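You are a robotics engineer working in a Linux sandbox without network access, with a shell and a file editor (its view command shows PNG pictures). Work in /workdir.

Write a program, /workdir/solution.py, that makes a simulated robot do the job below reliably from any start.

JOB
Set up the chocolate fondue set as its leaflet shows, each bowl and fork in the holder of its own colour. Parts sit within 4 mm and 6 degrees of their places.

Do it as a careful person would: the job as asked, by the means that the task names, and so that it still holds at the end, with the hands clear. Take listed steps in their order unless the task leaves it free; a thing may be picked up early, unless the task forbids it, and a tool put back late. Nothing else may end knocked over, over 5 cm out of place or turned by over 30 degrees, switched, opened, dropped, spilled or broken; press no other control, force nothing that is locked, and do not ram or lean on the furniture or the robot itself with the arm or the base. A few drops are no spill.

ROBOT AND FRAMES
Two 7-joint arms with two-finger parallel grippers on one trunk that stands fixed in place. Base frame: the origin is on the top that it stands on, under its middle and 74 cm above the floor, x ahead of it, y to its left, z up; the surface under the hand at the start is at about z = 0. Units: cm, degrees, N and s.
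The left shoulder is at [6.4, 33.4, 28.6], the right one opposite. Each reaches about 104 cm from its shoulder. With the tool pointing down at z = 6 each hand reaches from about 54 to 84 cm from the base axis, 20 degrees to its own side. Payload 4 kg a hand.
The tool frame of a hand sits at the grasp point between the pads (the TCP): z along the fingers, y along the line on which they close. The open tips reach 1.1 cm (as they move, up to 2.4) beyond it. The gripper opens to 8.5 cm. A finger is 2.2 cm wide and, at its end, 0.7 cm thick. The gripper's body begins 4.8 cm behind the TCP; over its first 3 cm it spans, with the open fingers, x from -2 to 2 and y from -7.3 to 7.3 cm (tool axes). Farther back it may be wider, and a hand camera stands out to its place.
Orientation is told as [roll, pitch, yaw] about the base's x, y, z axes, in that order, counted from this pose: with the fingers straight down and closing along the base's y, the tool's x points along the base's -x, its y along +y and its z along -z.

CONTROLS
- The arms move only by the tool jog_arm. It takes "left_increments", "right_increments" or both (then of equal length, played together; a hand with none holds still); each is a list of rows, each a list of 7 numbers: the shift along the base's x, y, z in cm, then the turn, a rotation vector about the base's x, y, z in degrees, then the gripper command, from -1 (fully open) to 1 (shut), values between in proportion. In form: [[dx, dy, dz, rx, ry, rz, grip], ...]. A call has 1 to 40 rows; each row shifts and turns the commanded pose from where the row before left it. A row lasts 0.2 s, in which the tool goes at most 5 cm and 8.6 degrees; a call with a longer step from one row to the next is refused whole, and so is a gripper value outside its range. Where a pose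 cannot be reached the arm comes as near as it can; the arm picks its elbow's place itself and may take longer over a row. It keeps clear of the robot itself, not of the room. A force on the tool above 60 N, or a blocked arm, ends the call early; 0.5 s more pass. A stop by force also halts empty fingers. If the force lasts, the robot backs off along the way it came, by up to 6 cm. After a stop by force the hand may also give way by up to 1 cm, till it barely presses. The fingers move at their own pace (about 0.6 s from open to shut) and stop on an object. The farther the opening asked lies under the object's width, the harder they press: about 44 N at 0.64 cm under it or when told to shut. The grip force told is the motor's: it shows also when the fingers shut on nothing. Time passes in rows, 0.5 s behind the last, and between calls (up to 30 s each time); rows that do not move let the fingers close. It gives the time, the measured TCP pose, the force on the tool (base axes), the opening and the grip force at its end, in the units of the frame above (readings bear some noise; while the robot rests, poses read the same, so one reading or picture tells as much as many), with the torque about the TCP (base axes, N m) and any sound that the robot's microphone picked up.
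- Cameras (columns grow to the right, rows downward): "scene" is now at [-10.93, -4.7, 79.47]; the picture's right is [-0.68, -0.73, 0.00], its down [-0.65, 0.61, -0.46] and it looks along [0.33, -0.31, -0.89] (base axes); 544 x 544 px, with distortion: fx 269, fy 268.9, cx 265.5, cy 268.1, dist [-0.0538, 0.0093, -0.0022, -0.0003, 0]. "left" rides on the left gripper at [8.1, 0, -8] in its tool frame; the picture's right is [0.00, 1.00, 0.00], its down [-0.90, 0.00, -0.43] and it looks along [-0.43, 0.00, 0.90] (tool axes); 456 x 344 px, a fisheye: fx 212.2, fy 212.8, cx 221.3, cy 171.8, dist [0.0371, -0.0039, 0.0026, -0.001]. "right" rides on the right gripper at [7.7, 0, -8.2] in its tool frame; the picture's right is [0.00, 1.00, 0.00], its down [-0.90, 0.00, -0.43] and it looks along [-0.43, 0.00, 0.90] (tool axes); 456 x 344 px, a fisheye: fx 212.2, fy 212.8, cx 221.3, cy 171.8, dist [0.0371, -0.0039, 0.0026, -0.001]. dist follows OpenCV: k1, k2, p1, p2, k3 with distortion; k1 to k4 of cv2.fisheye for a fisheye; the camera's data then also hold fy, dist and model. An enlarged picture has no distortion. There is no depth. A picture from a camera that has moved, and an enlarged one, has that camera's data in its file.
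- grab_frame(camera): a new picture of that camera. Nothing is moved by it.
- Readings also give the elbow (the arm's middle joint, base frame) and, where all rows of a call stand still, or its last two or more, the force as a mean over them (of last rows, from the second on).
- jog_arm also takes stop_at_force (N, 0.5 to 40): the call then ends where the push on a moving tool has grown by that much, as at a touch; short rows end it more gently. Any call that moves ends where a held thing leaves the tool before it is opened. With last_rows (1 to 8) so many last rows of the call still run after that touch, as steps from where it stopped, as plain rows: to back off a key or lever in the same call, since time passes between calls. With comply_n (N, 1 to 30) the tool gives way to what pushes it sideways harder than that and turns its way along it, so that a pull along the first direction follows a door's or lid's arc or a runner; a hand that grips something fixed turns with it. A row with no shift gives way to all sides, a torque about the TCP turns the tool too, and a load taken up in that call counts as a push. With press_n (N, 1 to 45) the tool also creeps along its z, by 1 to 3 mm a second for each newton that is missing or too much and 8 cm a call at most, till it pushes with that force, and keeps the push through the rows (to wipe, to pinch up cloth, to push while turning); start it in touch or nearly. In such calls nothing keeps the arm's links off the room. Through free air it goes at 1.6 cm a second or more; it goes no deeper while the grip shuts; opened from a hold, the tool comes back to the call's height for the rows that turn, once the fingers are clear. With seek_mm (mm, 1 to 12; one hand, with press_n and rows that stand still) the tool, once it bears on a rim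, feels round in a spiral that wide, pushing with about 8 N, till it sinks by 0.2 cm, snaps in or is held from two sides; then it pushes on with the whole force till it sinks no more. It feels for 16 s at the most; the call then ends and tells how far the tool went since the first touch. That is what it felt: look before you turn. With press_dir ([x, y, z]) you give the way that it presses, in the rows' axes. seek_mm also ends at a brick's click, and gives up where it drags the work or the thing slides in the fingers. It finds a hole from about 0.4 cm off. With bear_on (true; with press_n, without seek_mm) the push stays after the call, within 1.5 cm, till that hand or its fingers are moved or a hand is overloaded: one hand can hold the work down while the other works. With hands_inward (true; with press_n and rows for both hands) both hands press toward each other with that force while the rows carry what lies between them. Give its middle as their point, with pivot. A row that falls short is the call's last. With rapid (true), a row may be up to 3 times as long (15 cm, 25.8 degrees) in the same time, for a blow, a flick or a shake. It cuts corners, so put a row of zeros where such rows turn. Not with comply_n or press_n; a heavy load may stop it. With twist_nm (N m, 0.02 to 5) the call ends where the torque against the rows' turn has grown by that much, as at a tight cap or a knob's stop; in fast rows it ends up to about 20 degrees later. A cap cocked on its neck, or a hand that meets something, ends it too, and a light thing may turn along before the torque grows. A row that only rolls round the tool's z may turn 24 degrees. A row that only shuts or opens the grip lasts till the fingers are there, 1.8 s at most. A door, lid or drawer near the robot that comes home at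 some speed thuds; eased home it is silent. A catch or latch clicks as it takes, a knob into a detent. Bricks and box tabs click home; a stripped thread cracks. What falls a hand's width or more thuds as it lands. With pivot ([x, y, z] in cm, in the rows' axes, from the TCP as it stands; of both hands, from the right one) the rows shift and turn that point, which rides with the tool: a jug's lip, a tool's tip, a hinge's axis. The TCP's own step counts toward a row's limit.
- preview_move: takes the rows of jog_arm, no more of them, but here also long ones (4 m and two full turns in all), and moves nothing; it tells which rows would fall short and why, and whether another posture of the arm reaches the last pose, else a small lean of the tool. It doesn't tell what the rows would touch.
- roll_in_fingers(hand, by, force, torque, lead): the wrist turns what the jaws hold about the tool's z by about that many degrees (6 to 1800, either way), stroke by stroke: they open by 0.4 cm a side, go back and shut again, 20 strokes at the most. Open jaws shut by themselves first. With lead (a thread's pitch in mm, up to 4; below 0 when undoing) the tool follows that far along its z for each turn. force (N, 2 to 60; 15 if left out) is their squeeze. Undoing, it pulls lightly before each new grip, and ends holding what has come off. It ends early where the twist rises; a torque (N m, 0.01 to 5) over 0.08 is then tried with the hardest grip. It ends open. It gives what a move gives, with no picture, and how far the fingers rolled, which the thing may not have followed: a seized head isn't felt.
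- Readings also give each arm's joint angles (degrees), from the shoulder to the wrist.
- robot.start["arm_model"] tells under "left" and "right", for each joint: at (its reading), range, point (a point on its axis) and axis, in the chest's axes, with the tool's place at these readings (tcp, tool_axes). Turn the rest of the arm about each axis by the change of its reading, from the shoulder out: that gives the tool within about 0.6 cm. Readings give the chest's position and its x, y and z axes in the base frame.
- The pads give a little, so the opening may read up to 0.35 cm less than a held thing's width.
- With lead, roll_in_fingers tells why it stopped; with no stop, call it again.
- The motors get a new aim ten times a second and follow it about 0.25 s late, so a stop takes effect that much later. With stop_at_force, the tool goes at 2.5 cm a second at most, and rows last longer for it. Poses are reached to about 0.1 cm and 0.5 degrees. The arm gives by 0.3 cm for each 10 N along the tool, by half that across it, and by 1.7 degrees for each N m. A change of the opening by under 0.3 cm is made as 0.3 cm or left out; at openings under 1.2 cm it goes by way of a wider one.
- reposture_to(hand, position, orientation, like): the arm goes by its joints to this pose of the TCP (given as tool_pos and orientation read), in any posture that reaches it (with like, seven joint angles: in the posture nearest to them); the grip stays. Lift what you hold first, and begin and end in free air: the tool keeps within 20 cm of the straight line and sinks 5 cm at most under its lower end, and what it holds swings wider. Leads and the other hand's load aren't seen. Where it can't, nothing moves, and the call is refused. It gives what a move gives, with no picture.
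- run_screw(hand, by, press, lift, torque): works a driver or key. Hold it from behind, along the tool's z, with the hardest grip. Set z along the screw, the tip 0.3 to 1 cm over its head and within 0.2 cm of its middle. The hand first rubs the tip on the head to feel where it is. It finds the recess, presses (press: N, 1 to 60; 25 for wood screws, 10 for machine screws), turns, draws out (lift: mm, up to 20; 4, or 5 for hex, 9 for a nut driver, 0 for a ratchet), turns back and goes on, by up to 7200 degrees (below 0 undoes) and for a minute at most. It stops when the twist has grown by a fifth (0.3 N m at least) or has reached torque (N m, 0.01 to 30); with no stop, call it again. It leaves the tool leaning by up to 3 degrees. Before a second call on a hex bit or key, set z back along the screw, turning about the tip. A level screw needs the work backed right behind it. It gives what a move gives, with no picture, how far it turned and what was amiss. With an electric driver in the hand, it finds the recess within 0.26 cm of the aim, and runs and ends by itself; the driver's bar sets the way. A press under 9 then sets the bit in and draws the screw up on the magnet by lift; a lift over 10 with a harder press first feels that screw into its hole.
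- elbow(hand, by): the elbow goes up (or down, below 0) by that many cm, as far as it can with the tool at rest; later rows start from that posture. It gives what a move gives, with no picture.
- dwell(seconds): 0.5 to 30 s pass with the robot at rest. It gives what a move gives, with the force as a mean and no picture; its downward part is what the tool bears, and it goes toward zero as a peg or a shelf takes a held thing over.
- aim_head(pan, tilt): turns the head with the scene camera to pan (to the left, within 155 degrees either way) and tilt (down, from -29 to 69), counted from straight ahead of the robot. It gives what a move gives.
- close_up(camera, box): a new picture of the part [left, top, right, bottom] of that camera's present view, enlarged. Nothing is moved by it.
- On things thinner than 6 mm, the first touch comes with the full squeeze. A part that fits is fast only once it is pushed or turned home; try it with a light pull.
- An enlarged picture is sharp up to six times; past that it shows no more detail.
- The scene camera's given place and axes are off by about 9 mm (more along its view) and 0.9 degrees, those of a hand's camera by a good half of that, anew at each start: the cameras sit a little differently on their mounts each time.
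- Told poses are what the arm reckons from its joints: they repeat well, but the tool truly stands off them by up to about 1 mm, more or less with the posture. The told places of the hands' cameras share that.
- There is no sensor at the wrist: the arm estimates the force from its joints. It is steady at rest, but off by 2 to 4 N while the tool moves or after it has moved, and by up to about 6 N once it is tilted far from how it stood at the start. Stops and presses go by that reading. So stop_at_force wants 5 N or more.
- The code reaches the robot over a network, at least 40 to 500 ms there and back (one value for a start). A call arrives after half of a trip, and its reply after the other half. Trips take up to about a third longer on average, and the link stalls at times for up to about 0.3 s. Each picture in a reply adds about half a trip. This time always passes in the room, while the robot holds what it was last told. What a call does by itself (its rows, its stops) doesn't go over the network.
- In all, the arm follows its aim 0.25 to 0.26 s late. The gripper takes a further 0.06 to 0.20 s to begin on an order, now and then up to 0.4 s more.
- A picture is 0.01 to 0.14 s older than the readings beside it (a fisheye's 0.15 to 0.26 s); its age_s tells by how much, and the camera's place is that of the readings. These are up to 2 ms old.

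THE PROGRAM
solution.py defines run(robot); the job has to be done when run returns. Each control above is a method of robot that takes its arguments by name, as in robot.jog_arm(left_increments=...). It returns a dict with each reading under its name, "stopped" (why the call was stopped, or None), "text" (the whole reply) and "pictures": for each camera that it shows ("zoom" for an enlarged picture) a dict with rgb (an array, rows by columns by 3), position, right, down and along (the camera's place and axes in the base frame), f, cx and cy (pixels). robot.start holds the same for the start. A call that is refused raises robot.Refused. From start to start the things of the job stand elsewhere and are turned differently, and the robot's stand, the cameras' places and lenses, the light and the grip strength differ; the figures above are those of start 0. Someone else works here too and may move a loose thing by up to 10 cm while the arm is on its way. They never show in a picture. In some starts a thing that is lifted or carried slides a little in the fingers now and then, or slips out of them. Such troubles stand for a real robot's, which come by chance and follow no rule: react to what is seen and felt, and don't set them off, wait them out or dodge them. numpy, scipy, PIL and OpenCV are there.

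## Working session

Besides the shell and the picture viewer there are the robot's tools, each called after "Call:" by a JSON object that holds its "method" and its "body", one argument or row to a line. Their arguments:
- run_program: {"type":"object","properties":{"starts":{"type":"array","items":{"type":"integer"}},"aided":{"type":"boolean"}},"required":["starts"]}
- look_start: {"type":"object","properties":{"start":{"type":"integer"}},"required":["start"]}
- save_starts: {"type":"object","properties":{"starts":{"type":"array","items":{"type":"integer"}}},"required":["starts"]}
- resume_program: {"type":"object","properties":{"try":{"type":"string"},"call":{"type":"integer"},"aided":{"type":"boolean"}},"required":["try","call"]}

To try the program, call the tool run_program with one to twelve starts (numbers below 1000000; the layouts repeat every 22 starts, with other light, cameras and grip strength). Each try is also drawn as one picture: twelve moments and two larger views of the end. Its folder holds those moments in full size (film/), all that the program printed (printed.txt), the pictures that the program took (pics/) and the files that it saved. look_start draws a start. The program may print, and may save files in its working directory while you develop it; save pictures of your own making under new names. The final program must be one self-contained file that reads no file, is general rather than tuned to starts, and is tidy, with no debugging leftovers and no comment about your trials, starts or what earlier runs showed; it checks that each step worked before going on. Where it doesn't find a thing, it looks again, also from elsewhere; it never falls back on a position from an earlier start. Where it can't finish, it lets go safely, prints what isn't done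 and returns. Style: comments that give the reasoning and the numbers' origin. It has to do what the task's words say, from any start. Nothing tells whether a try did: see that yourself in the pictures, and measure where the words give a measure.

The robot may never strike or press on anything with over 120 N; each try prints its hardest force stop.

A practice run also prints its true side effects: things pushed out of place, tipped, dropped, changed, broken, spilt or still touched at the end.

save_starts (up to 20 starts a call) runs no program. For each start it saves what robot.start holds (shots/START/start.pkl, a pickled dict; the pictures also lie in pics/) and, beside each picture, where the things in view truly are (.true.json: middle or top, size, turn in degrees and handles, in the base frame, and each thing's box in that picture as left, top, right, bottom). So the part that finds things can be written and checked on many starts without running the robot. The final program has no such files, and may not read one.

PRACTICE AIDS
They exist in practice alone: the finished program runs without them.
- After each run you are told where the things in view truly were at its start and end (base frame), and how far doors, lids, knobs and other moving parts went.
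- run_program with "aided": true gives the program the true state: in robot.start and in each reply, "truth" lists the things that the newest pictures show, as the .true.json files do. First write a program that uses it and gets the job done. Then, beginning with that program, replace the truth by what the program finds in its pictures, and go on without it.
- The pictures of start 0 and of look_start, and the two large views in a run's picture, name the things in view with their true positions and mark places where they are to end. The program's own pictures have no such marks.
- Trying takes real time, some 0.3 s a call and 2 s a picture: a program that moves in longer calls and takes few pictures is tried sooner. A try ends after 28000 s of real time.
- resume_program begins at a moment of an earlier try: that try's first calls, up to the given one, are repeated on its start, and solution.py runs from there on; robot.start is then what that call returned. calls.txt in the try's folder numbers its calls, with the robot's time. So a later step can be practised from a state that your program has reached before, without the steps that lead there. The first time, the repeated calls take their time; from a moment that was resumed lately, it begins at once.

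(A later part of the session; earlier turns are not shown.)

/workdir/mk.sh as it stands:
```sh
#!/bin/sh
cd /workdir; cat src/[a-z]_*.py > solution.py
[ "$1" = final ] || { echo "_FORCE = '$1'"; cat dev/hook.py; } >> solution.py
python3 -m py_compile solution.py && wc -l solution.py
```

```bash
cd /workdir; cat src/g_scene.py
```

```text
# ------------------------------------------------------------------------- knowing where things are

TABLE = block((-50, 100), (-150, 100), (-5, 0))
WORK_AREA = (-8, 50), (-92, 14)    # the right arm's share of the table, in x and y
# Azimuths, radius and height of the hand on two arcs round its column, from which it sees all that.
ARCS = ((-65, -32, 0, 32, 65), 36, 40), ((50, 17, -17, -50, -80), 42, 30)


class Scene:
    """The things of the set, and the moves and looks that find and measure them."""

    def __init__(self, robot):
        self.arm, self.parts = Arm(robot), leaflet_steps()
        self.board, self.leaflet = Thing('board', BOARD), Thing('leaflet', LEAFLET)
        self.rack = Thing('rack', rack_shape())
        self.things = [self.board, self.leaflet, self.rack, *self.parts]
        # Room that unknown things may fill: at first the whole table, as high as the forks stand.
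        self.unknown = block((-5, 50), (-95, 20), (0, 17))
        self.inner_table, self.favoured_yaw = None, 0
        self.load = self.grip = self.held = None    # the part in the hand, how it was taken, how it sits now

    def solids(self, *but):
        return [solid for thing in self.things if thing not in but for solid in thing.solids]

    def obstacles(self, *but):
        return [TABLE, self.unknown, *self.arm.fixed, *self.solids(self.load, *but)]

    # ---- moving about

    def awkwardness(self, tools, opening, solids):
        """What speaks against the hand being at these poses: strain and tight gaps. inf rules out."""
        strain = max(self.arm.strain(tool) for tool in tools)
        if strain >= 1 or any(abs(self.arm.polar(tool)[0][3]) > 155 for tool in tools):
            return np.inf
        room = gaps(np.vstack([self.arm.body(tool, opening) for tool in tools]), solids, 2.0)
        # The table is known exactly, so coming near it costs nothing.
        return np.inf if room.min() < 0.1 else 3 * strain ** 2 + ((2.0 - room[1:]) ** 4).sum() / 4

    def travel(self, end):
        arm = self.arm
        if self.load:
            return arm.traverse(arm.route(end, self.obstacles(), self.grip.width, self.held @ self.load.skin), 2.0)
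        if arm.is_wound:
            _, radius, height = ARCS[0]
            aloft = arm.from_polar((radius, np.clip(arm.polar(arm.aim)[0][1], -45, 45), height, 0), FINGERS_DOWN)
            with suppress(Setback):    # a wound arm may fall short of it
                arm.traverse(arm.route(aloft, self.obstacles(), arm.opening), 3.5)
            if arm.aim.p[2] > height - 10:
                arm.unwind()
        arm.traverse(arm.route(end, self.obstacles(), arm.opening), 3.5)

    def view_from(self, tool, region):
        """A list with the view from a pose, empty if the hand cannot get there."""
        with suppress(Setback):
            self.travel(tool)
            return self.arm.look(region)
        return []

    def views_of(self, target, distance, yaws, region=None):
        """Look at a point from that far, as near as may be to each of the yaws (see Arm.polar)."""
        mount, solids, views = self.arm.told_mount, self.obstacles(), []
        ahead = mount @ (distance * unit(np.array([0, -0.15, 1])))    # above the fingers in the picture
        azimuth = heading(target - self.arm.shoulder)
        for yaw in yaws:
            best = np.inf, None
            for change, tilt in grid(span(180, 15), span(30, 10)):
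                R = leaning(azimuth + 180 + yaw + change, tilt)
                tool = Pose(target - R @ ahead, R)
                eye = (tool @ mount).p
                # A thing in the line of sight or a like earlier view makes a place worth less.
                cost = abs(change) / 60 + abs(tilt) / 40 + sum(np.linalg.norm(eye - v.camera.p) < 8 for v in views)
                in_front = tool.p[0] > self.arm.shoulder[0]
                if cost < best[0] and in_front and all(solid.entry(eye, target) > 1 for solid in self.arm.fixed):
                    cost += 2 * any(solid.entry(eye, target) < 1 - 3 / distance for solid in solids)
                    best = cheapest(best, (cost + self.awkwardness([tool], FULL_OPENING, solids), tool))
            if best[1]:
                views += self.view_from(best[1], region)
        return views

    def sweep(self, azimuths, radius, height):
        """Wide views from an arc round the column."""
        places = [(radius, azimuth, height, self.favoured_yaw / 2) for azimuth in azimuths]
        return [view for place in places for view in self.view_from(self.arm.from_polar(place, FINGERS_DOWN), None)]

    # ---- finding

    def room_at(self, places, *but):
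        """How far each place is from the nearest thing."""
        room = np.full(len(places), np.inf)
        for solid in self.solids(*but) + self.arm.fixed:
            room = np.minimum(room, solid.distance(places))
        return room

    def riders(self, thing):
        """The parts that stand in the rack or on the board, with their poses there."""
        poses = [(part, part.slot if thing is self.rack else part.rest) for part in self.parts]
        return [(part, pose) for part, pose in poses if pose and thing in (self.rack, self.board)]

    def set_pose(self, thing, pose):
        thing.pose = pose
        for part, local in self.riders(thing):
            part.pose = pose @ local

    def find_standing(self, thing, views, area=WORK_AREA):
        """Find a thing that stands on the table."""
        riders = self.riders(thing)
        family = [thing] + [part for part, _ in riders]
        shape = rack_shape([(slot, part.shape) for part, slot in riders]) if thing is self.rack else thing.shape
        places = grid(*(np.arange(*ends, 0.4) for ends in area), [0])
        found = search(shape, places[self.room_at(places + 0.4 * UP, *family) > 1], views, self.solids(*family))
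        # The merit is the seen share of the outline times that of the colour, both 0.6 or more for
        # a part. The board and the rack need less: their thin edges blur, and nothing looks like them.
        if not found or found[0][0] < (0.33 if thing in self.parts else 0.13):
            return False
        self.set_pose(thing, found[0][1])
        return True

    def close_views(self, part):
        return self.views_of(part.middle, 23, (-60, 60), part.bounds(2.0))

    def lay_flat(self, part, views):
        """A rod that touches no other thing lies flat on the table, which is surer than pictures tell."""
        seen, body = part.pose, part.solids[0].pose
        if part.is_rod and is_lying(seen) and gaps(seen @ part.skin, self.solids(part), 1).min() > 0.4:
            flat = Pose((*body.p[:2], part.radius), swing(body.axis, body.axis * (1, 1, 0)) @ body.R)
            part.pose, part.play = flat @ body.inverse() @ seen, LYING_FLAT
            if self.measure(part, views, part.play) < part.play.proof:
                part.pose, part.play = seen, FALLEN

    def shows(self, part, views, play, proof):
        return (bool(views) and self.measure(part, views, play) > proof
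                and colour_match(part.shape, [part.pose], views, self.solids(part))[0] > 0.6)

    def shows_in_holder(self, part, pose, views):
        part.pose = pose
        return self.shows(part, views, IN_SEAT, 0.72) and np.linalg.norm(part.pose.p - pose.p) < 0.4

    def shows_on_holder(self, part, pose, views):
        """Only a raised part counts here, since the holder's own rim can pass for a lower one."""
        part.pose = pose.shifted(0.8 * UP)
        return self.shows(part, views, ASKEW, 0.6) and part.pose.p[2] > pose.p[2] + 0.3

    def find_fallen(self, part, views, area):
        """Find a part that may lie anyhow, on the table or on other things, and prove it from near by."""
        places = grid(*(np.arange(*ends, 0.5) for ends in area), np.arange(0.6, 18, 0.8))
        places = places[self.unknown.distance(places) > 0]
        if self.leaflet.pose:    # its drawings show the parts too
            places = places[(self.leaflet.solids[0].distance(places) > 2.5) | (places[:, 2] < 3)]
        part.play, others, tried = FALLEN, self.solids(part), []
        # The merit multiplies three shares, one of which falls to a third in near views. A leg has
        # to do twice as well there, since the shadow along any edge looks like it.
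        least = 0.13 if part.shape is LEG else 0.06
        for merit, part.pose in search_fallen(part.shape, places, views, others):
            if merit > 0.1 and len(tried) < 3 and all(np.linalg.norm(part.middle - place) > 4 for place in tried):
                tried.append(part.middle)
                near = self.close_views(part)
                nearby = places[np.linalg.norm(places - part.middle, axis=1) < 4]
                found = search_fallen(part.shape, nearby, near, others, [part.pose]) if near else []
                if found and found[0][0] > least:
                    part.pose = found[0][1]
                    if self.measure(part, near, ROUGHLY_KNOWN) > FALLEN.proof:
                        self.lay_flat(part, near)
                        return True
        # It may have fallen into or onto a holder of its own colour, where that search overlooks it.
        seat = self.board.pose @ part.seat
        other = (self.shows_in_holder, self.rack.pose @ part.home) if part.home else (self.shows_on_holder, seat)
        for shows, pose in (self.shows_in_holder, seat), other:
            if shows(part, pose, views) and shows(part, pose, self.close_views(part)):
                return True
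        part.pose = None
        return False

    def look_for(self, thing, find, near=None):
        """Look round the place where a thing last was, then over the whole table, till find succeeds."""
        views = []
        if near is not None:
            views = self.views_of(near * (1, 1, 0), 34, (-70, 0, 70))
            if find(thing, views, [np.clip((at - 20, at + 20), *ends) for at, ends in zip(near, WORK_AREA)]):
                return
        for arc in ARCS[::-1]:
            views += self.sweep(*arc)
            if find(thing, views, WORK_AREA):
                return
        raise Setback(f'the {thing.name} was not found')

    def balance_white(self, views):
        """The table top is the greyest third of what lies at its height."""
        table = grid(np.arange(5, 45, 2.0), np.arange(-75, 0, 2.0), [0])
        colours = np.vstack([view.sample(view.rgb, view.project(table))[view.shows(table)] for view in views])
        greyness = colours.min(1) / (colours.max(1) + 0.1)
        self.arm.white = np.median(colours[greyness > np.percentile(greyness, 67)], 0)
        for view in views:
            view.white = self.arm.white

    def calibrate(self, views):
        """Fit the camera's true seat to the board, seen with the hand turned different ways."""
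        views += self.views_of(self.board.pose @ (BOARD_TOP * UP), 36, (70, 0, -70), self.board.bounds(1.5))
        told = views[0].camera
        self.board.pose, share = fit(BOARD, self.board.pose, views, [], UPRIGHT,
                                     reaches=(14, 10, 7, 5, 3, 2), seat_spread=(0.7,) * 6)
        if share < 0.4:
            raise Setback('the pictures do not agree on the board')
        self.arm.seat = self.arm.seat @ told.inverse() @ views[0].camera

    def survey(self):
        """Find the whole set before anything is touched."""
        views = self.sweep(*ARCS[0])
        if not views:
            raise Setback('the arm does not come over the table')
        self.balance_white(views)
        if not self.find_standing(self.board, views):
            self.look_for(self.board, self.find_standing)
        self.calibrate(views)
        # The leaflet stands behind the arm's column; it matters only as an obstacle.
        behind, steps = Pose((-2, -40, 0)), grid(span(6, 0.6), span(30, 0.6), [0], [0], [0], [0])
        (_, step), = edge_matches(LEAFLET, behind, steps, behind, views, [], 0.8)
        pose, share = fit(LEAFLET, behind.nudged(step, behind), views, [], UPRIGHT, reaches=(6, 4, 2.5))
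        self.leaflet.pose = pose if share > 0.5 else None
        # Large things first, as they hide small ones; a tea light can pass for the cup, but not the reverse.
        for thing in [self.rack] + [part for part in self.parts[::-1] if not part.slot]:
            if not self.find_standing(thing, views):
                self.look_for(thing, self.find_standing)
        # The table ends right of the set. Left of it, where it stops being bare, stand other people's
        # things, up to 14 cm high.
        ys = np.vstack([thing.bounds() for thing in (self.board, self.rack, *self.parts)])[:, 1]
        left = ys.max() + 2.5
        while left < WORK_AREA[1][1] and is_bare(grid(np.arange(8, 45), [left + 1], [0]), views):
            left += 0.5
        self.unknown = block((8, 50), (left, 60), (0, 14))
        self.inner_table = block((5, 43), (ys.min() + 1, left - 2.5), (-1, 20))

    # ---- measuring

    def measure(self, thing, views, play):
        """Set a thing's pose right from views; returns the share of its outline that was seen there."""
        if not thing.shape.symmetry:
            play = play._replace(search=play.search[:5] + (0,))
        pose, share = locate(thing.shape, thing.pose, views, self.solids(thing), play, Pose(thing.middle))
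        if share > SEEN:
            self.set_pose(thing, pose)
        return share

    def measure_board(self, views):
        self.set_pose(self.board, Pose(self.board.pose.p * (1, 1, 0), turn(z=heading(self.board.pose.R[:, 0]))))
        return self.measure(self.board, views, ON_TABLE._replace(search=(0.6, 0.6, 0, 0, 0, 0)))

    def measure_load(self, views):
        """Measure the part in the fingers, where it may have slid or swung about the closing line."""
        part, tool = self.load, views[0].tool
        pads = Pose(tool @ (0, 0, fingertip(self.grip.width) - 1), level(tool))
        play = BROADSIDE if part.is_fork and angle_between(self.held.axis, -UP) > 47 else IN_FINGERS
        pose, share = locate(part.shape, tool @ self.held, views, self.solids(part), play, pads)
        if share > SEEN:
            self.held = tool.inverse() @ pose
        part.pose = tool @ self.held
        return share
```

```bash
cd /workdir; ./mk.sh final; cp solution.py /tmp/final_035.py; cp -r src /tmp/src_035; python3 -m pyflakes solution.py 2>/dev/null | head; grep -n "truth\|open(\|pickle\|_FORCE" solution.py
```

```text
1794 solution.py
```

Call:
{"method": "run_program", "body": {
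  "starts": [66,67,68,69,70,71,72,73,74,78,85]
}}

```text
start 66: the program ran to its end; ended at 912 s after 434 calls; force stops 0; side effects: none; picture: runs/035_start66/film.png
truly, at the start (base frame, cm): fondue board middle [23.8, -40.6, 3.8], turned 93.0 degrees; burner cup middle [4.6, -45.6, 1.1], turned 67.0 degrees; tea light middle [41.7, -47.3, 0.8], turned 64.0 degrees; stand leg middle [19.3, -21.0, 4.6], turned 90.0 degrees; stand leg middle [19.3, -16.0, 4.6], turned 90.0 degrees; stand leg middle [19.3, -11.0, 4.6], turned 90.0 degrees; pot ring middle [22.8, -72.9, 0.9], turned 89.0 degrees; fondue pot middle [8.5, -65.2, 3.3], turned -16.0 degrees; fondue pot lid middle [37.9, -62.5, 1.8], turned -76.0 degrees; green dip bowl middle [35.2, -7.9, 1.6], turned 144.0 degrees; green fondue fork middle [14.6, -18.3, 8.5], turned 90.0 degrees; yellow dip bowl middle [42.2, -36.5, 1.6], turned -42.0 degrees; yellow fondue fork middle [14.6, -13.7, 8.5], turned 90.0 degrees; red dip bowl middle [39.3, -17.7, 1.6], turned 55.0 degrees; red fondue fork middle [14.5, -9.1, 8.5], turned 90.0 degrees; blue dip bowl middle [1.6, -14.4, 1.6], turned 84.0 degrees
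truly, at the end (base frame, cm): fondue board middle [23.8, -40.6, 3.8], turned 93.0 degrees; burner cup middle [23.9, -40.6, 2.7], turned 175.0 degrees; tea light middle [23.8, -40.6, 3.8], turned 104.0 degrees; stand leg middle [26.2, -35.9, 5.4], turned 72.0 degrees; stand leg middle [18.7, -40.9, 5.4], turned 53.0 degrees; stand leg middle [26.7, -45.0, 5.4], turned 44.0 degrees; pot ring middle [23.9, -40.6, 8.8], turned 93.0 degrees; fondue pot middle [26.3, -40.5, 12.4], turned 93.0 degrees; fondue pot lid middle [23.9, -40.6, 16.9], turned -57.0 degrees; green dip bowl middle [30.8, -30.7, 3.2], turned 119.0 degrees; green fondue fork middle [24.8, -29.0, 9.3], turned 46.0 degrees; yellow dip bowl middle [15.9, -31.5, 3.2], turned -33.0 degrees; yellow fondue fork middle [21.6, -29.9, 9.3], turned 30.0 degrees; red dip bowl middle [31.9, -49.8, 3.2], turned 0.0 degrees; red fondue fork middle [26.3, -52.0, 9.4], turned -7.0 degrees; blue dip bowl middle [16.9, -50.6, 3.2], turned -147.0 degrees
tea light: it is not where it was
The fondue set is set up.

start 67: the program ran to its end; ended at 649 s after 402 calls; force stops 0; side effects: none; picture: runs/035_start67/film.png
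truly, at the start (base frame, cm): fondue board middle [25.7, -42.1, 3.8], turned 89.0 degrees; burner cup middle [4.6, -44.0, 1.1], turned 25.0 degrees; tea light middle [41.3, -55.8, 0.8], turned -71.0 degrees; stand leg middle [23.4, -16.7, 4.6], turned 81.0 degrees; stand leg middle [24.2, -11.7, 4.6], turned 81.0 degrees; stand leg middle [25.0, -6.8, 4.6], turned 81.0 degrees; pot ring middle [22.5, -71.7, 0.9], turned 84.0 degrees; fondue pot middle [7.1, -65.3, 3.3], turned 0.0 degrees; fondue pot lid middle [38.6, -67.7, 1.8], turned -30.0 degrees; green dip bowl middle [33.6, -6.9, 1.6], turned 4.0 degrees; green fondue fork middle [19.2, -13.2, 8.5], turned 81.0 degrees; yellow dip bowl middle [39.8, -15.1, 1.6], turned -14.0 degrees; yellow fondue fork middle [19.9, -8.7, 8.5], turned 81.0 degrees; red dip bowl middle [8.8, -12.9, 1.6], turned -46.0 degrees; red fondue fork middle [20.6, -4.1, 8.5], turned 81.0 degrees; blue dip bowl middle [43.7, -37.7, 1.6], turned 32.0 degrees
truly, at the end (base frame, cm): fondue board middle [25.7, -42.1, 3.8], turned 89.0 degrees; tea light middle [25.7, -42.0, 3.8], turned -58.0 degrees; stand leg middle [28.4, -37.6, 5.4], turned 68.0 degrees; stand leg middle [20.4, -42.0, 5.4], turned 58.0 degrees; stand leg middle [28.2, -46.6, 5.4], turned 38.0 degrees; pot ring middle [25.7, -42.1, 8.8], turned 89.0 degrees; fondue pot middle [28.3, -42.1, 12.4], turned 88.0 degrees; fondue pot lid middle [25.7, -42.0, 16.9], turned -6.0 degrees; green dip bowl middle [33.4, -32.8, 3.2], turned -22.0 degrees; green fondue fork middle [28.0, -31.2, 9.4], turned 39.0 degrees; yellow dip bowl middle [18.4, -32.4, 3.2], turned -18.0 degrees; yellow fondue fork middle [23.7, -30.6, 9.4], turned 24.0 degrees; red dip bowl middle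 [33.0, -51.8, 3.2], turned -146.0 degrees; red fondue fork middle [27.8, -53.2, 9.4], turned -6.0 degrees; blue dip bowl middle [18.0, -51.5, 3.2], turned 15.0 degrees; blue fondue fork middle [23.5, -53.6, 9.4], turned -22.0 degrees
The fondue set is set up.

start 68: the program ran to its end; ended at 673 s after 383 calls; force stops 0; side effects: none; picture: runs/035_start68/film.png
truly, at the start (base frame, cm): fondue board middle [28.6, -51.5, 3.8], turned 90.0 degrees; burner cup middle [33.6, -73.0, 1.1], turned 91.0 degrees; tea light middle [12.9, -62.8, 0.8], turned -6.0 degrees; stand leg middle [19.6, -31.0, 4.6], turned 90.0 degrees; stand leg middle [19.6, -26.0, 4.6], turned 90.0 degrees; stand leg middle [19.6, -21.0, 4.6], turned 90.0 degrees; pot ring middle [22.7, -81.2, 0.9], turned 90.0 degrees; fondue pot middle [8.4, -74.7, 3.3], turned -2.0 degrees; fondue pot lid middle [38.1, -84.6, 1.8], turned 56.0 degrees; green dip bowl middle [40.4, -25.9, 1.6], turned 114.0 degrees; green fondue fork middle [14.9, -28.3, 8.5], turned 90.0 degrees; yellow dip bowl middle [31.6, -23.2, 1.6], turned -61.0 degrees; yellow fondue fork middle [14.9, -23.7, 8.5], turned 90.0 degrees; red dip bowl middle [7.8, -43.1, 1.6], turned -146.0 degrees; red fondue fork middle [14.9, -19.1, 8.5], turned 90.0 degrees; blue dip bowl middle [27.1, -32.7, 1.6], turned -129.0 degrees
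truly, at the end (base frame, cm): fondue board middle [28.6, -51.5, 3.8], turned 90.0 degrees; burner cup middle [28.7, -51.5, 2.7], turned 84.0 degrees; tea light middle [28.7, -51.6, 3.8], turned 101.0 degrees; stand leg middle [31.2, -47.0, 5.4], turned 59.0 degrees; stand leg middle [23.4, -51.5, 5.4], turned 39.0 degrees; stand leg middle [31.2, -56.0, 5.4], turned 39.0 degrees; pot ring middle [28.6, -51.6, 8.8], turned 90.0 degrees; fondue pot middle [31.1, -51.6, 12.4], turned 89.0 degrees; fondue pot lid middle [28.7, -51.5, 16.9], turned 74.0 degrees; green dip bowl middle [36.2, -42.1, 3.2], turned 115.0 degrees; green fondue fork middle [30.3, -40.1, 9.3], turned 59.0 degrees; yellow dip bowl middle [21.3, -42.0, 3.2], turned -97.0 degrees; yellow fondue fork middle [26.9, -40.6, 9.4], turned 20.0 degrees; red dip bowl middle [36.1, -61.1, 3.2], turned -91.0 degrees; red fondue fork middle [30.7, -63.0, 9.3], turned 38.0 degrees; blue dip bowl middle [21.0, -61.0, 3.2], turned 55.0 degrees
The fondue set is set up.

start 69: the program ran to its end; ended at 643 s after 390 calls; force stops 0; side effects: none; picture: runs/035_start69/film.png
truly, at the start (base frame, cm): fondue board middle [23.4, -51.2, 3.8], turned 89.0 degrees; burner cup middle [5.3, -44.4, 1.1], turned -31.0 degrees; tea light middle [42.2, -62.5, 0.8], turned -157.0 degrees; stand leg middle [19.6, -31.0, 4.6], turned 90.0 degrees; stand leg middle [19.6, -26.0, 4.6], turned 90.0 degrees; stand leg middle [19.6, -21.0, 4.6], turned 90.0 degrees; pot ring middle [23.5, -77.6, 0.9], turned 97.0 degrees; fondue pot middle [8.3, -74.5, 3.3], turned 4.0 degrees; fondue pot lid middle [38.5, -81.5, 1.8], turned -95.0 degrees; green dip bowl middle [40.4, -50.5, 1.6], turned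 45.0 degrees; green fondue fork middle [14.9, -28.3, 8.5], turned 90.0 degrees; yellow dip bowl middle [39.7, -18.0, 1.6], turned -61.0 degrees; yellow fondue fork middle [14.9, -23.7, 8.5], turned 90.0 degrees; red dip bowl middle [37.5, -28.7, 1.6], turned -104.0 degrees; red fondue fork middle [14.9, -19.1, 8.5], turned 90.0 degrees; blue dip bowl middle [27.8, -12.6, 1.6], turned -164.0 degrees
truly, at the end (base frame, cm): fondue board middle [23.4, -51.2, 3.8], turned 89.0 degrees; burner cup middle [23.4, -51.3, 2.7], turned 0.0 degrees; tea light middle [23.4, -51.3, 3.8], turned -160.0 degrees; stand leg middle [26.0, -46.7, 5.4], turned 59.0 degrees; stand leg middle [18.2, -51.2, 5.4], turned 29.0 degrees; stand leg middle [25.9, -55.8, 5.4], turned 29.0 degrees; pot ring middle [23.4, -51.3, 8.8], turned 89.0 degrees; fondue pot middle [26.0, -51.3, 12.4], turned 89.0 degrees; fondue pot lid middle [23.4, -51.2, 16.9], turned -83.0 degrees; green dip bowl middle [31.0, -41.8, 3.2], turned 81.0 degrees; green fondue fork middle [25.1, -39.8, 9.3], turned 39.0 degrees; yellow dip bowl middle [16.1, -41.7, 3.2], turned -84.0 degrees; yellow fondue fork middle [21.5, -39.7, 9.4], turned 19.0 degrees; red dip bowl middle [30.8, -60.9, 3.2], turned -142.0 degrees; red fondue fork middle [25.1, -62.2, 9.4], turned 9.0 degrees; blue dip bowl middle [15.8, -60.7, 3.2], turned 130.0 degrees
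The fondue set is set up.

start 70: the program ran to its end; ended at 759 s after 389 calls; force stops 0; side effects: none; picture: runs/035_start70/film.png
truly, at the start (base frame, cm): fondue board middle [25.0, -31.5, 3.8], turned 90.0 degrees; burner cup middle [40.4, -38.5, 1.1], turned -22.0 degrees; tea light middle [25.6, -49.9, 0.8], turned 80.0 degrees; stand leg middle [19.2, -9.4, 4.6], turned 80.0 degrees; stand leg middle [20.1, -4.5, 4.6], turned 80.0 degrees; stand leg middle [20.9, 0.4, 4.6], turned 80.0 degrees; pot ring middle [22.7, -61.2, 0.9], turned 90.0 degrees; fondue pot middle [8.4, -57.0, 3.3], turned -3.0 degrees; fondue pot lid middle [38.1, -56.5, 1.8], turned 104.0 degrees; green dip bowl middle [34.9, -4.1, 1.6], turned 60.0 degrees; green fondue fork middle [15.0, -5.9, 8.5], turned 80.0 degrees; yellow dip bowl middle [41.9, -20.3, 1.6], turned 49.0 degrees; yellow fondue fork middle [15.8, -1.4, 8.5], turned 80.0 degrees; red dip bowl middle [32.0, 6.3, 1.6], turned 11.0 degrees; red fondue fork middle [16.6, 3.1, 8.5], turned 80.0 degrees; blue dip bowl middle [5.1, -21.0, 1.6], turned 72.0 degrees
truly, at the end (base frame, cm): fondue board middle [25.0, -31.5, 3.8], turned 90.0 degrees; burner cup middle [25.1, -31.5, 2.7], turned -14.0 degrees; tea light middle [25.0, -31.4, 3.8], turned 130.0 degrees; stand leg middle [19.8, -31.5, 5.4], turned 100.0 degrees; stand leg middle [27.6, -36.0, 5.4], turned 60.0 degrees; pot ring middle [25.1, -31.5, 8.8], turned -150.0 degrees; fondue pot middle [27.5, -31.5, 12.4], turned 90.0 degrees; fondue pot lid middle [25.0, -31.5, 16.9], turned 137.0 degrees; green dip bowl middle [32.5, -22.0, 3.2], turned 34.0 degrees; green fondue fork middle [26.8, -20.0, 9.4], turned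 33.0 degrees; yellow dip bowl middle [17.5, -21.9, 3.2], turned 59.0 degrees; yellow fondue fork middle [23.4, -20.6, 9.3], turned 50.0 degrees; red dip bowl middle [32.6, -41.0, 3.2], turned 60.0 degrees; red fondue fork middle [26.9, -42.4, 9.4], turned 0.0 degrees; blue dip bowl middle [17.6, -41.0, 3.2], turned -51.0 degrees; blue fondue fork middle [23.4, -42.8, 9.4], turned -20.0 degrees
The fondue set is set up.

start 71: the program ran to its end; ended at 794 s after 390 calls; force stops 0; side effects: none; picture: runs/035_start71/film.png
truly, at the start (base frame, cm): fondue board middle [25.0, -31.5, 3.8], turned 90.0 degrees; burner cup middle [32.3, -50.2, 1.1], turned 88.0 degrees; tea light middle [23.5, -48.9, 0.8], turned 117.0 degrees; stand leg middle [17.0, -7.8, 4.6], turned 85.0 degrees; stand leg middle [17.5, -2.8, 4.6], turned 85.0 degrees; stand leg middle [17.9, 2.2, 4.6], turned 85.0 degrees; pot ring middle [20.9, -61.4, 0.9], turned 90.0 degrees; fondue pot middle [7.1, -55.1, 3.3], turned -3.0 degrees; fondue pot lid middle [39.4, -65.4, 1.8], turned 169.0 degrees; green dip bowl middle [6.7, -23.6, 1.6], turned 107.0 degrees; green fondue fork middle [12.5, -4.6, 8.5], turned 85.0 degrees; yellow dip bowl middle [41.0, -24.4, 1.6], turned -18.0 degrees; yellow fondue fork middle [13.0, 0.0, 8.5], turned 85.0 degrees; red dip bowl middle [33.2, -9.3, 1.6], turned -83.0 degrees; red fondue fork middle [13.4, 4.5, 8.5], turned 85.0 degrees; blue dip bowl middle [29.4, 1.5, 1.6], turned -136.0 degrees
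truly, at the end (base frame, cm): fondue board middle [25.0, -31.5, 3.8], turned 90.0 degrees; burner cup middle [25.0, -31.5, 2.7], turned 126.0 degrees; tea light middle [25.1, -31.5, 3.8], turned -172.0 degrees; stand leg middle [27.6, -27.0, 5.4], turned 96.0 degrees; stand leg middle [19.8, -31.5, 5.4], turned 99.0 degrees; stand leg middle [27.6, -36.0, 5.4], turned 60.0 degrees; pot ring middle [25.0, -31.5, 8.8], turned -150.0 degrees; fondue pot middle [27.5, -31.4, 12.4], turned 89.0 degrees; fondue pot lid middle [25.1, -31.4, 16.9], turned -131.0 degrees; green dip bowl middle [32.6, -22.0, 3.2], turned 75.0 degrees; green fondue fork middle [27.0, -20.6, 9.4], turned 31.0 degrees; yellow dip bowl middle [17.5, -21.9, 3.2], turned -1.0 degrees; yellow fondue fork middle [23.2, -20.2, 9.4], turned 50.0 degrees; red dip bowl middle [32.5, -41.0, 3.2], turned -141.0 degrees; red fondue fork middle [26.8, -43.0, 9.4], turned -10.0 degrees; blue dip bowl middle [17.5, -41.0, 3.2], turned 168.0 degrees
The fondue set is set up.

start 72: the program ran to its end; ended at 636 s after 396 calls; force stops 0; side effects: none; picture: runs/035_start72/film.png
truly, at the start (base frame, cm): fondue board middle [25.0, -41.5, 3.8], turned 90.0 degrees; burner cup middle [5.6, -49.6, 1.1], turned -61.0 degrees; tea light middle [40.0, -39.5, 0.8], turned 26.0 degrees; stand leg middle [16.4, -17.4, 4.6], turned 87.0 degrees; stand leg middle [16.7, -12.4, 4.6], turned 87.0 degrees; stand leg middle [16.9, -7.4, 4.6], turned 87.0 degrees; pot ring middle [23.7, -68.5, 0.9], turned 104.0 degrees; fondue pot middle [7.6, -65.5, 3.3], turned -178.0 degrees; fondue pot lid middle [40.5, -64.6, 1.8], turned 165.0 degrees; green dip bowl middle [38.6, -22.6, 1.6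], turned 134.0 degrees; green fondue fork middle [11.8, -14.5, 8.5], turned 87.0 degrees; yellow dip bowl middle [32.1, -12.8, 1.6], turned 65.0 degrees; yellow fondue fork middle [12.0, -9.9, 8.5], turned 87.0 degrees; red dip bowl middle [29.5, -21.6, 1.6], turned 32.0 degrees; red fondue fork middle [12.3, -5.3, 8.5], turned 87.0 degrees; blue dip bowl middle [36.9, -3.8, 1.6], turned 129.0 degrees
truly, at the end (base frame, cm): fondue board middle [25.0, -41.5, 3.8], turned 90.0 degrees; burner cup middle [25.0, -41.4, 2.7], turned 31.0 degrees; tea light middle [25.0, -41.5, 3.8], turned 5.0 degrees; stand leg middle [27.6, -37.0, 5.4], turned 70.0 degrees; stand leg middle [19.8, -41.5, 5.4], turned 61.0 degrees; stand leg middle [27.6, -46.0, 5.4], turned 45.0 degrees; pot ring middle [25.1, -41.4, 8.8], turned 90.0 degrees; fondue pot middle [27.6, -41.4, 12.4], turned 90.0 degrees; fondue pot lid middle [25.2, -41.5, 16.9], turned -176.0 degrees; green dip bowl middle [32.6, -31.9, 3.2], turned 124.0 degrees; green fondue fork middle [27.1, -30.6, 9.4], turned 29.0 degrees; yellow dip bowl middle [17.5, -31.9, 3.2], turned 70.0 degrees; yellow fondue fork middle [23.1, -30.0, 9.4], turned 21.0 degrees; red dip bowl middle [32.6, -51.0, 3.2], turned -22.0 degrees; red fondue fork middle [26.8, -53.0, 9.3], turned -9.0 degrees; blue dip bowl middle [17.5, -51.1, 3.2], turned 62.0 degrees
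The fondue set is set up.

start 73: the program ran to its end; ended at 657 s after 407 calls; force stops 0; side effects: none; picture: runs/035_start73/film.png
truly, at the start (base frame, cm): fondue board middle [25.0, -46.5, 3.8], turned 90.0 degrees; burner cup middle [6.3, -53.2, 1.1], turned 15.0 degrees; tea light middle [40.6, -68.3, 0.8], turned 105.0 degrees; stand leg middle [27.5, -21.3, 4.6], turned 74.0 degrees; stand leg middle [28.9, -16.5, 4.6], turned 74.0 degrees; stand leg middle [30.2, -11.7, 4.6], turned 74.0 degrees; pot ring middle [23.8, -76.3, 0.9], turned 93.0 degrees; fondue pot middle [8.5, -71.2, 3.3], turned 13.0 degrees; fondue pot lid middle [39.6, -79.9, 1.8], turned 125.0 degrees; green dip bowl middle [40.9, -28.1, 1.6], turned -61.0 degrees; green fondue fork middle [23.7, -17.4, 8.5], turned 74.0 degrees; yellow dip bowl middle [41.1, -8.9, 1.6], turned -15.0 degrees; yellow fondue fork middle [24.9, -13.0, 8.5], turned 74.0 degrees; red dip bowl middle [41.8, -44.9, 1.6], turned -32.0 degrees; red fondue fork middle [26.2, -8.6, 8.5], turned 74.0 degrees; blue dip bowl middle [39.9, -18.0, 1.6], turned -29.0 degrees
truly, at the end (base frame, cm): fondue board middle [25.0, -46.5, 3.8], turned 90.0 degrees; burner cup middle [25.0, -46.4, 2.7], turned 109.0 degrees; tea light middle [25.0, -46.5, 3.8], turned 115.0 degrees; stand leg middle [27.6, -42.0, 5.4], turned 60.0 degrees; stand leg middle [19.8, -46.6, 5.4], turned 39.0 degrees; stand leg middle [27.6, -51.0, 5.4], turned 30.0 degrees; pot ring middle [24.9, -46.5, 8.8], turned 90.0 degrees; fondue pot middle [27.5, -46.4, 12.4], turned 89.0 degrees; fondue pot lid middle [24.9, -46.4, 16.9], turned 146.0 degrees; green dip bowl middle [32.5, -37.0, 3.2], turned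 -58.0 degrees; green fondue fork middle [26.7, -35.0, 9.3], turned 20.0 degrees; yellow dip bowl middle [17.5, -36.9, 3.2], turned -7.0 degrees; yellow fondue fork middle [23.2, -35.6, 9.4], turned 21.0 degrees; red dip bowl middle [32.4, -56.1, 3.2], turned -43.0 degrees; red fondue fork middle [26.7, -58.0, 9.3], turned -21.0 degrees; blue dip bowl middle [17.4, -56.0, 3.2], turned 163.0 degrees
yellow bowl: it is not where it was
The fondue set is set up.

start 74: the program ran to its end; ended at 779 s after 411 calls; force stops 0; side effects: none; picture: runs/035_start74/film.png
truly, at the start (base frame, cm): fondue board middle [24.3, -31.2, 3.8], turned 88.0 degrees; burner cup middle [26.1, -49.8, 1.1], turned -44.0 degrees; tea light middle [41.9, -37.6, 0.8], turned 63.0 degrees; stand leg middle [16.9, -10.6, 4.6], turned 84.0 degrees; stand leg middle [17.5, -5.6, 4.6], turned 84.0 degrees; stand leg middle [18.0, -0.6, 4.6], turned 84.0 degrees; pot ring middle [21.0, -62.5, 0.9], turned 86.0 degrees; fondue pot middle [7.3, -55.6, 3.3], turned 1.0 degrees; fondue pot lid middle [37.9, -55.5, 1.8], turned 11.0 degrees; green dip bowl middle [37.7, 5.4, 1.6], turned -134.0 degrees; green fondue fork middle [12.5, -7.4, 8.5], turned 84.0 degrees; yellow dip bowl middle [37.0, -3.5, 1.6], turned -163.0 degrees; yellow fondue fork middle [13.0, -2.8, 8.5], turned 84.0 degrees; red dip bowl middle [41.6, -15.0, 1.6], turned -72.0 degrees; red fondue fork middle [13.5, 1.8, 8.5], turned 84.0 degrees; blue dip bowl middle [28.1, 3.8, 1.6], turned 13.0 degrees
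truly, at the end (base frame, cm): fondue board middle [24.3, -31.2, 3.8], turned 88.0 degrees; burner cup middle [24.3, -31.2, 2.7], turned -3.0 degrees; tea light middle [24.3, -31.1, 3.8], turned 75.0 degrees; stand leg middle [27.1, -26.8, 5.4], turned 98.0 degrees; stand leg middle [19.0, -31.0, 5.4], turned 98.0 degrees; stand leg middle [26.7, -35.8, 5.4], turned 58.0 degrees; pot ring middle [24.3, -31.2, 8.8], turned -152.0 degrees; fondue pot middle [26.7, -31.1, 12.4], turned 88.0 degrees; fondue pot lid middle [24.3, -31.1, 16.9], turned 53.0 degrees; green dip bowl middle [32.2, -21.9, 3.2], turned -144.0 degrees; green fondue fork middle [26.3, -19.8, 9.4], turned 39.0 degrees; yellow dip bowl middle [17.1, -21.4, 3.2], turned 178.0 degrees; yellow fondue fork middle [22.5, -19.7, 9.4], turned 50.0 degrees; red dip bowl middle [31.5, -40.9, 3.2], turned -119.0 degrees; red fondue fork middle [25.8, -42.9, 9.3], turned -10.0 degrees; blue dip bowl middle [16.5, -40.5, 3.2], turned -44.0 degrees
pot ring: it is not where it was
The fondue set is set up.

start 78: the program ran to its end; ended at 736 s after 417 calls; force stops 0; side effects: none; picture: runs/035_start78/film.png
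truly, at the start (base frame, cm): fondue board middle [25.0, -41.5, 3.8], turned 90.0 degrees; burner cup middle [41.8, -50.3, 1.1], turned -45.0 degrees; tea light middle [21.2, -59.7, 0.8], turned 91.0 degrees; stand leg middle [19.4, -22.0, 4.6], turned 90.0 degrees; stand leg middle [19.4, -17.0, 4.6], turned 90.0 degrees; stand leg middle [19.4, -12.0, 4.6], turned 90.0 degrees; pot ring middle [22.6, -70.6, 0.9], turned 87.0 degrees; fondue pot middle [6.8, -60.9, 3.3], turned -178.0 degrees; fondue pot lid middle [39.0, -75.3, 1.8], turned 140.0 degrees; green dip bowl middle [42.0, -33.1, 1.6], turned 37.0 degrees; green fondue fork middle [14.6, -19.3, 8.5], turned 90.0 degrees; yellow dip bowl middle [38.1, -4.5, 1.6], turned -63.0 degrees; yellow fondue fork middle [14.6, -14.7, 8.5], turned 90.0 degrees; red dip bowl middle [39.0, -18.9, 1.6], turned 55.0 degrees; red fondue fork middle [14.6, -10.1, 8.5], turned 90.0 degrees; blue dip bowl middle [4.2, -16.0, 1.6], turned 67.0 degrees
truly, at the end (base frame, cm): fondue board middle [25.0, -41.5, 3.8], turned 90.0 degrees; burner cup middle [25.1, -41.5, 2.7], turned -82.0 degrees; tea light middle [25.0, -41.6, 3.8], turned 120.0 degrees; stand leg middle [27.6, -37.0, 5.4], turned 70.0 degrees; stand leg middle [19.8, -41.5, 5.4], turned 61.0 degrees; stand leg middle [27.6, -46.0, 5.4], turned 41.0 degrees; pot ring middle [25.0, -41.6, 8.8], turned 90.0 degrees; fondue pot middle [27.6, -41.5, 12.4], turned 91.0 degrees; fondue pot lid middle [25.1, -41.5, 16.9], turned 165.0 degrees; green dip bowl middle [32.6, -32.0, 3.2], turned 44.0 degrees; green fondue fork middle [27.0, -30.6, 9.4], turned 30.0 degrees; yellow dip bowl middle [17.6, -32.0, 3.2], turned -11.0 degrees; yellow fondue fork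 middle [23.3, -30.2, 9.4], turned 40.0 degrees; red dip bowl middle [32.6, -51.0, 3.2], turned 0.0 degrees; red fondue fork middle [26.9, -52.4, 9.4], turned -12.0 degrees; blue dip bowl middle [17.6, -51.0, 3.2], turned -68.0 degrees
blue bowl: the fingers met something
The fondue set is set up.

start 85: the program ran to its end; ended at 743 s after 400 calls; force stops 0; side effects: none; picture: runs/035_start85/film.png
truly, at the start (base frame, cm): fondue board middle [24.3, -34.5, 3.8], turned 86.0 degrees; burner cup middle [40.3, -42.5, 1.1], turned 0.0 degrees; tea light middle [33.1, -53.9, 0.8], turned 102.0 degrees; stand leg middle [15.7, -9.9, 4.6], turned 84.0 degrees; stand leg middle [16.3, -4.9, 4.6], turned 84.0 degrees; stand leg middle [16.8, 0.1, 4.6], turned 84.0 degrees; pot ring middle [22.0, -62.5, 0.9], turned 94.0 degrees; fondue pot middle [7.5, -58.1, 3.3], turned -175.0 degrees; fondue pot lid middle [37.9, -65.8, 1.8], turned -36.0 degrees; green dip bowl middle [35.1, -9.0, 1.6], turned 33.0 degrees; green fondue fork middle [11.3, -6.7, 8.5], turned 84.0 degrees; yellow dip bowl middle [28.6, 3.3, 1.6], turned 149.0 degrees; yellow fondue fork middle [11.8, -2.1, 8.5], turned 84.0 degrees; red dip bowl middle [5.2, -23.0, 1.6], turned 117.0 degrees; red fondue fork middle [12.3, 2.5, 8.5], turned 84.0 degrees; blue dip bowl middle [41.7, -18.5, 1.6], turned -154.0 degrees
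truly, at the end (base frame, cm): fondue board middle [24.4, -34.5, 3.8], turned 86.0 degrees; burner cup middle [24.4, -34.5, 2.7], turned 15.0 degrees; tea light middle [24.4, -34.5, 3.8], turned 144.0 degrees; stand leg middle [27.3, -30.2, 5.4], turned 82.0 degrees; stand leg middle [19.1, -34.2, 5.4], turned 85.0 degrees; stand leg middle [26.6, -39.2, 5.4], turned 59.0 degrees; pot ring middle [24.4, -34.6, 8.8], turned -154.0 degrees; fondue pot middle [26.8, -34.6, 12.4], turned 86.0 degrees; fondue pot lid middle [24.4, -34.6, 16.9], turned 8.0 degrees; green dip bowl middle [32.6, -25.6, 3.2], turned 11.0 degrees; green fondue fork middle [26.8, -23.2, 9.4], turned 28.0 degrees; yellow dip bowl middle [17.6, -24.5, 3.2], turned -157.0 degrees; yellow fondue fork middle [23.5, -23.5, 9.3], turned 37.0 degrees; red dip bowl middle [31.2, -44.6, 3.2], turned 43.0 degrees; red fondue fork middle [25.6, -45.5, 9.3], turned -25.0 degrees; blue dip bowl middle [16.2, -43.4, 3.2], turned 149.0 degrees
The fondue set is set up.
```

```bash
cd /workdir; ls runs/035_start78; ls runs/035_start78/pics | wc -l; cat runs/035_start78/printed.txt | head; grep -n -i "stop\|touch" runs/035_start78/calls.txt | head -40; ls dev
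```

```text
calls.txt
film
film.png
pics
printed.txt
solution.py
256
blue bowl: the fingers met something
The fondue set is set up.
__pycache__
ba.py
ba2.py
ba3.py
ba4.py
ba_board.py
cam.py
ed.py
ex.py
hook.py
kin.py
lg.sh
lib.py
mont.py
near.py
rect.py
reg.py
replay.py
resume.py
show.sh
sum.sh
```

View /workdir/runs/035_start78/film.png

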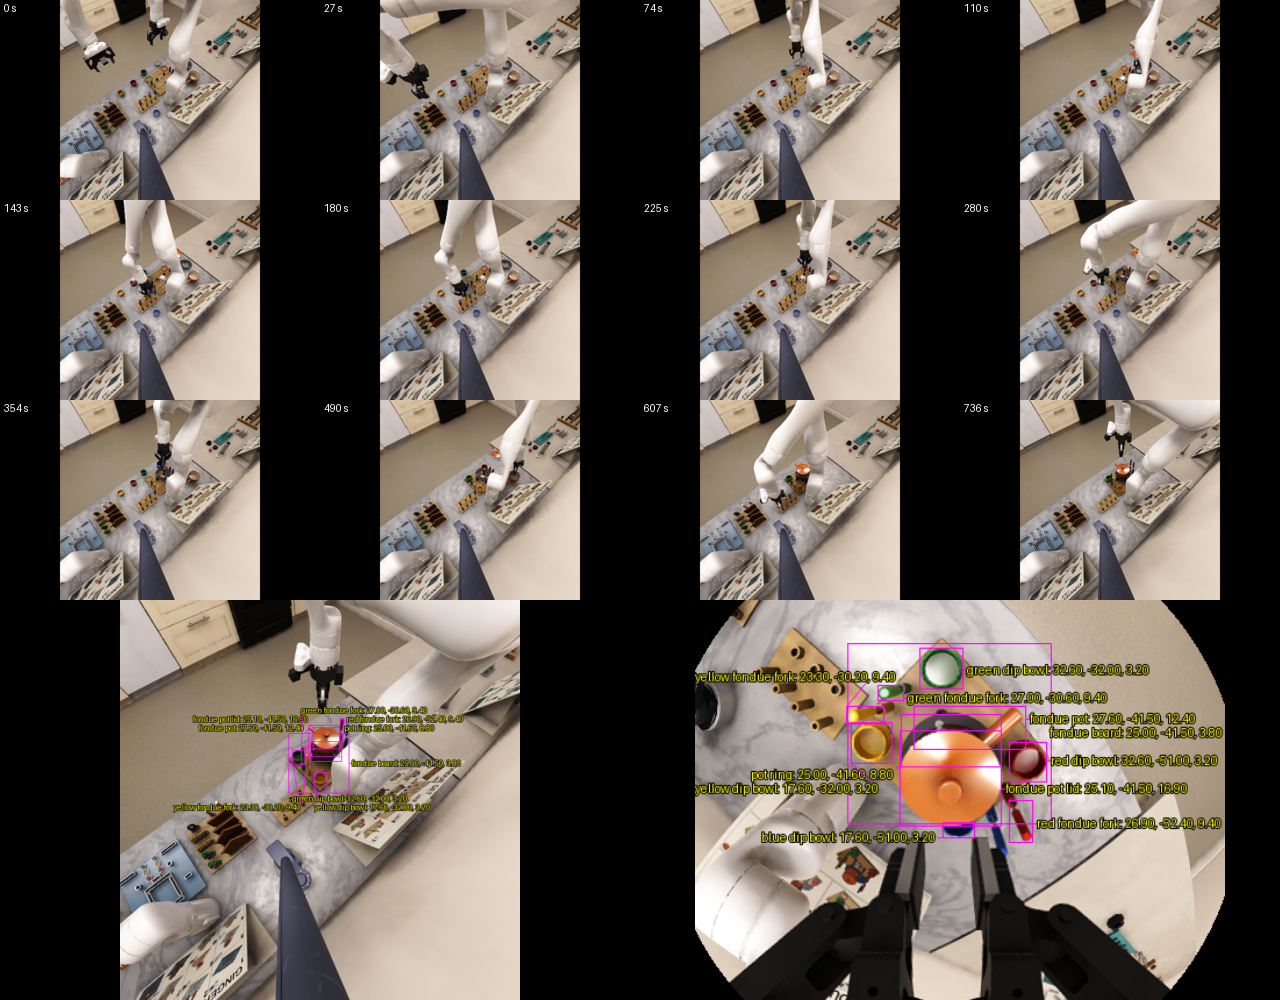

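```bash
cd /workdir; sed -n 1,3p runs/035_start78/calls.txt | cut -c1-200; awk 'NR>=185 && NR<=235' runs/035_start78/calls.txt | cut -c1-170; ls runs/035_start78/pics | tr '\n' ' ' | cut -c1-3000; cat dev/mont.py
```

```text
1 3.6 s jog_arm
2 8.3 s jog_arm
3 9.8 s dwell
185 326.1 s close_up
186 334.2 s jog_arm
187 335.6 s dwell
188 335.8 s close_up
189 337.0 s jog_arm
190 340.6 s jog_arm
191 342.1 s dwell
192 342.3 s close_up
193 343.8 s jog_arm
194 345.1 s jog_arm
195 349.7 s jog_arm
196 354.0 s jog_arm
197 357.9 s jog_arm
198 359.2 s elbow
199 360.6 s dwell
200 360.8 s close_up
201 361.1 s close_up
202 363.3 s jog_arm
203 365.6 s jog_arm
204 367.0 s jog_arm
205 368.9 s jog_arm
206 370.4 s dwell
207 370.6 s close_up
208 370.8 s close_up
209 375.3 s jog_arm
210 378.5 s jog_arm
211 380.0 s dwell
212 380.2 s close_up
213 381.3 s jog_arm
214 384.9 s jog_arm
215 386.5 s dwell
216 386.6 s close_up
217 388.5 s jog_arm
218 389.7 s jog_arm
219 397.2 s jog_arm
220 398.7 s dwell
221 398.8 s close_up
222 399.1 s close_up
223 401.1 s jog_arm
224 403.5 s jog_arm
225 404.6 s jog_arm
226 406.5 s jog_arm
227 408.0 s dwell
228 408.2 s close_up
229 408.5 s close_up
230 413.8 s jog_arm
231 416.7 s jog_arm
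232 418.1 s dwell
233 418.3 s close_up
234 419.6 s jog_arm
235 423.3 s jog_arm
000_left.json 000_left.png 000_right.json 000_right.png 000_scene.json 000_scene.png 005_zoom.json 005_zoom.png 009_zoom.json 009_zoom.png 012_zoom.json 012_zoom.png 016_zoom.json 016_zoom.png 020_zoom.json 020_zoom.png 025_zoom.json 025_zoom.png 029_zoom.json 029_zoom.png 033_zoom.json 033_zoom.png 037_zoom.json 037_zoom.png 042_zoom.json 042_zoom.png 048_zoom.json 048_zoom.png 049_zoom.json 049_zoom.png 057_zoom.json 057_zoom.png 058_zoom.json 058_zoom.png 062_zoom.json 062_zoom.png 067_zoom.json 067_zoom.png 073_zoom.json 073_zoom.png 074_zoom.json 074_zoom.png 081_zoom.json 081_zoom.png 082_zoom.json 082_zoom.png 086_zoom.json 086_zoom.png 091_zoom.json 091_zoom.png 097_zoom.json 097_zoom.png 098_zoom.json 098_zoom.png 102_zoom.json 102_zoom.png 103_zoom.json 103_zoom.png 108_zoom.json 108_zoom.png 109_zoom.json 109_zoom.png 113_zoom.json 113_zoom.png 117_zoom.json 117_zoom.png 124_zoom.json 124_zoom.png 125_zoom.json 125_zoom.png 130_zoom.json 130_zoom.png 131_zoom.json 131_zoom.png 136_zoom.json 136_zoom.png 137_zoom.json 137_zoom.png 141_zoom.json 141_zoom.png 146_zoom.json 146_zoom.png 153_zoom.json 153_zoom.png 154_zoom.json 154_zoom.png 158_zoom.json 158_zoom.png 159_zoom.json 159_zoom.png 164_zoom.json 164_zoom.png 165_zoom.json 165_zoom.png 168_zoom.json 168_zoom.png 173_zoom.json 173_zoom.png 178_zoom.json 178_zoom.png 179_zoom.json 179_zoom.png 186_zoom.json 186_zoom.png 187_zoom.json 187_zoom.png 199_zoom.json 199_zoom.png 211_zoom.json 211_zoom.png 214_zoom.json 214_zoom.png 217_zoom.json 217_zoom.png 221_zoom.json 221_zoom.png 225_zoom.json 225_zoom.png 234_zoom.json 234_zoom.png 235_zoom.json 235_zoom.png 241_zoom.json 241_zoom.png 242_zoom.json 242_zoom.png 247_zoom.json 247_zoom.png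 251_zoom.json 251_zoom.png 257_zoom.json 257_zoom.png 258_zoom.json 258_zoom.png 264_zoom.json 264_zoom.png 265_zoom.json 265_zoom.png 270_zoom.json 270_zoom.png 274_zoom.json 274_zoom.png 279_zoom.json 279_zoom.png 280_zoom.json 280_zoom.png 287_zoom.json 287_zoom.png 288_zoom.json 288_zoom.png 291_zoom.json 291_zoom.png 295_zoom.json 295_zoom.png 301_zoom.json 301_zoom.png 302_zoom.json 302_zoom.png 308_zoom.json 308_zoom.png 309_zoom.json 309_zoom.png 313_zoom.json 313_zoom.png 318_zoom.json 318_zoom.png 323_zoom.json 323_zoom.png 324_zoom.json 324_zoom.png 330_zoom.json 330_zoom.png 331_zoom.json 331_zoom.png 336_zoom.json 336_zoom.png 340_zoom.json 340_zoom.png 345_zoom.json 345_zoom.png 346_zoom.json 346_zoom.png 353_zoom.json 353_zoom.png 354_zoom.json 354_zoom.png 357_zoom.json 357_zoom.png 361_zoom.json 361_zoom.png 368_zoom.json 368_zoom.png 369_zoom.json 369_zoom.png 373_zoom.json 373_zoom.png 374_zoom.json 374_zoom.png 378_zoom.json 378_zoom.png 379_zoom.json 379_zoom.png 383_zoom.json 383_zoom.png 388_zoom.json 388_zoom.png 394_zoom.json 394_zoom.png 395_zoom.json 395_zoom.png 399_zoom.json 399_zoom.png 400_zoom.json 400_zoom.png 405_zoom.json 405_zoom.png 406_zoom.json 406_zoom.png 410_zoom.json 410_zoom.png 414_zoom.json 414_zoom.png
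import sys,cv2,numpy as np
# mont.py out cols size files...
out,cols,size=sys.argv[1],int(sys.argv[2]),int(sys.argv[3])
ims=[]
for f in sys.argv[4:]:
    im=cv2.imread(f); k=size/max(im.shape[:2]); im=cv2.resize(im,None,fx=k,fy=k,interpolation=cv2.INTER_CUBIC if k>1 else cv2.INTER_AREA)
    cv2.putText(im,f.split('/')[-1][:-4],(3,14),0,0.5,(255,0,255),1)
    ims.append(im)
H=max(i.shape[0] for i in ims)
ims=[cv2.copyMakeBorder(i,0,H-i.shape[0],0,size-i.shape[1],0) for i in ims]
while len(ims)%cols: ims.append(np.zeros_like(ims[0]))
cv2.imwrite(out,np.vstack([np.hstack(ims[i:i+cols]) for i in range(0,len(ims),cols)]))
```

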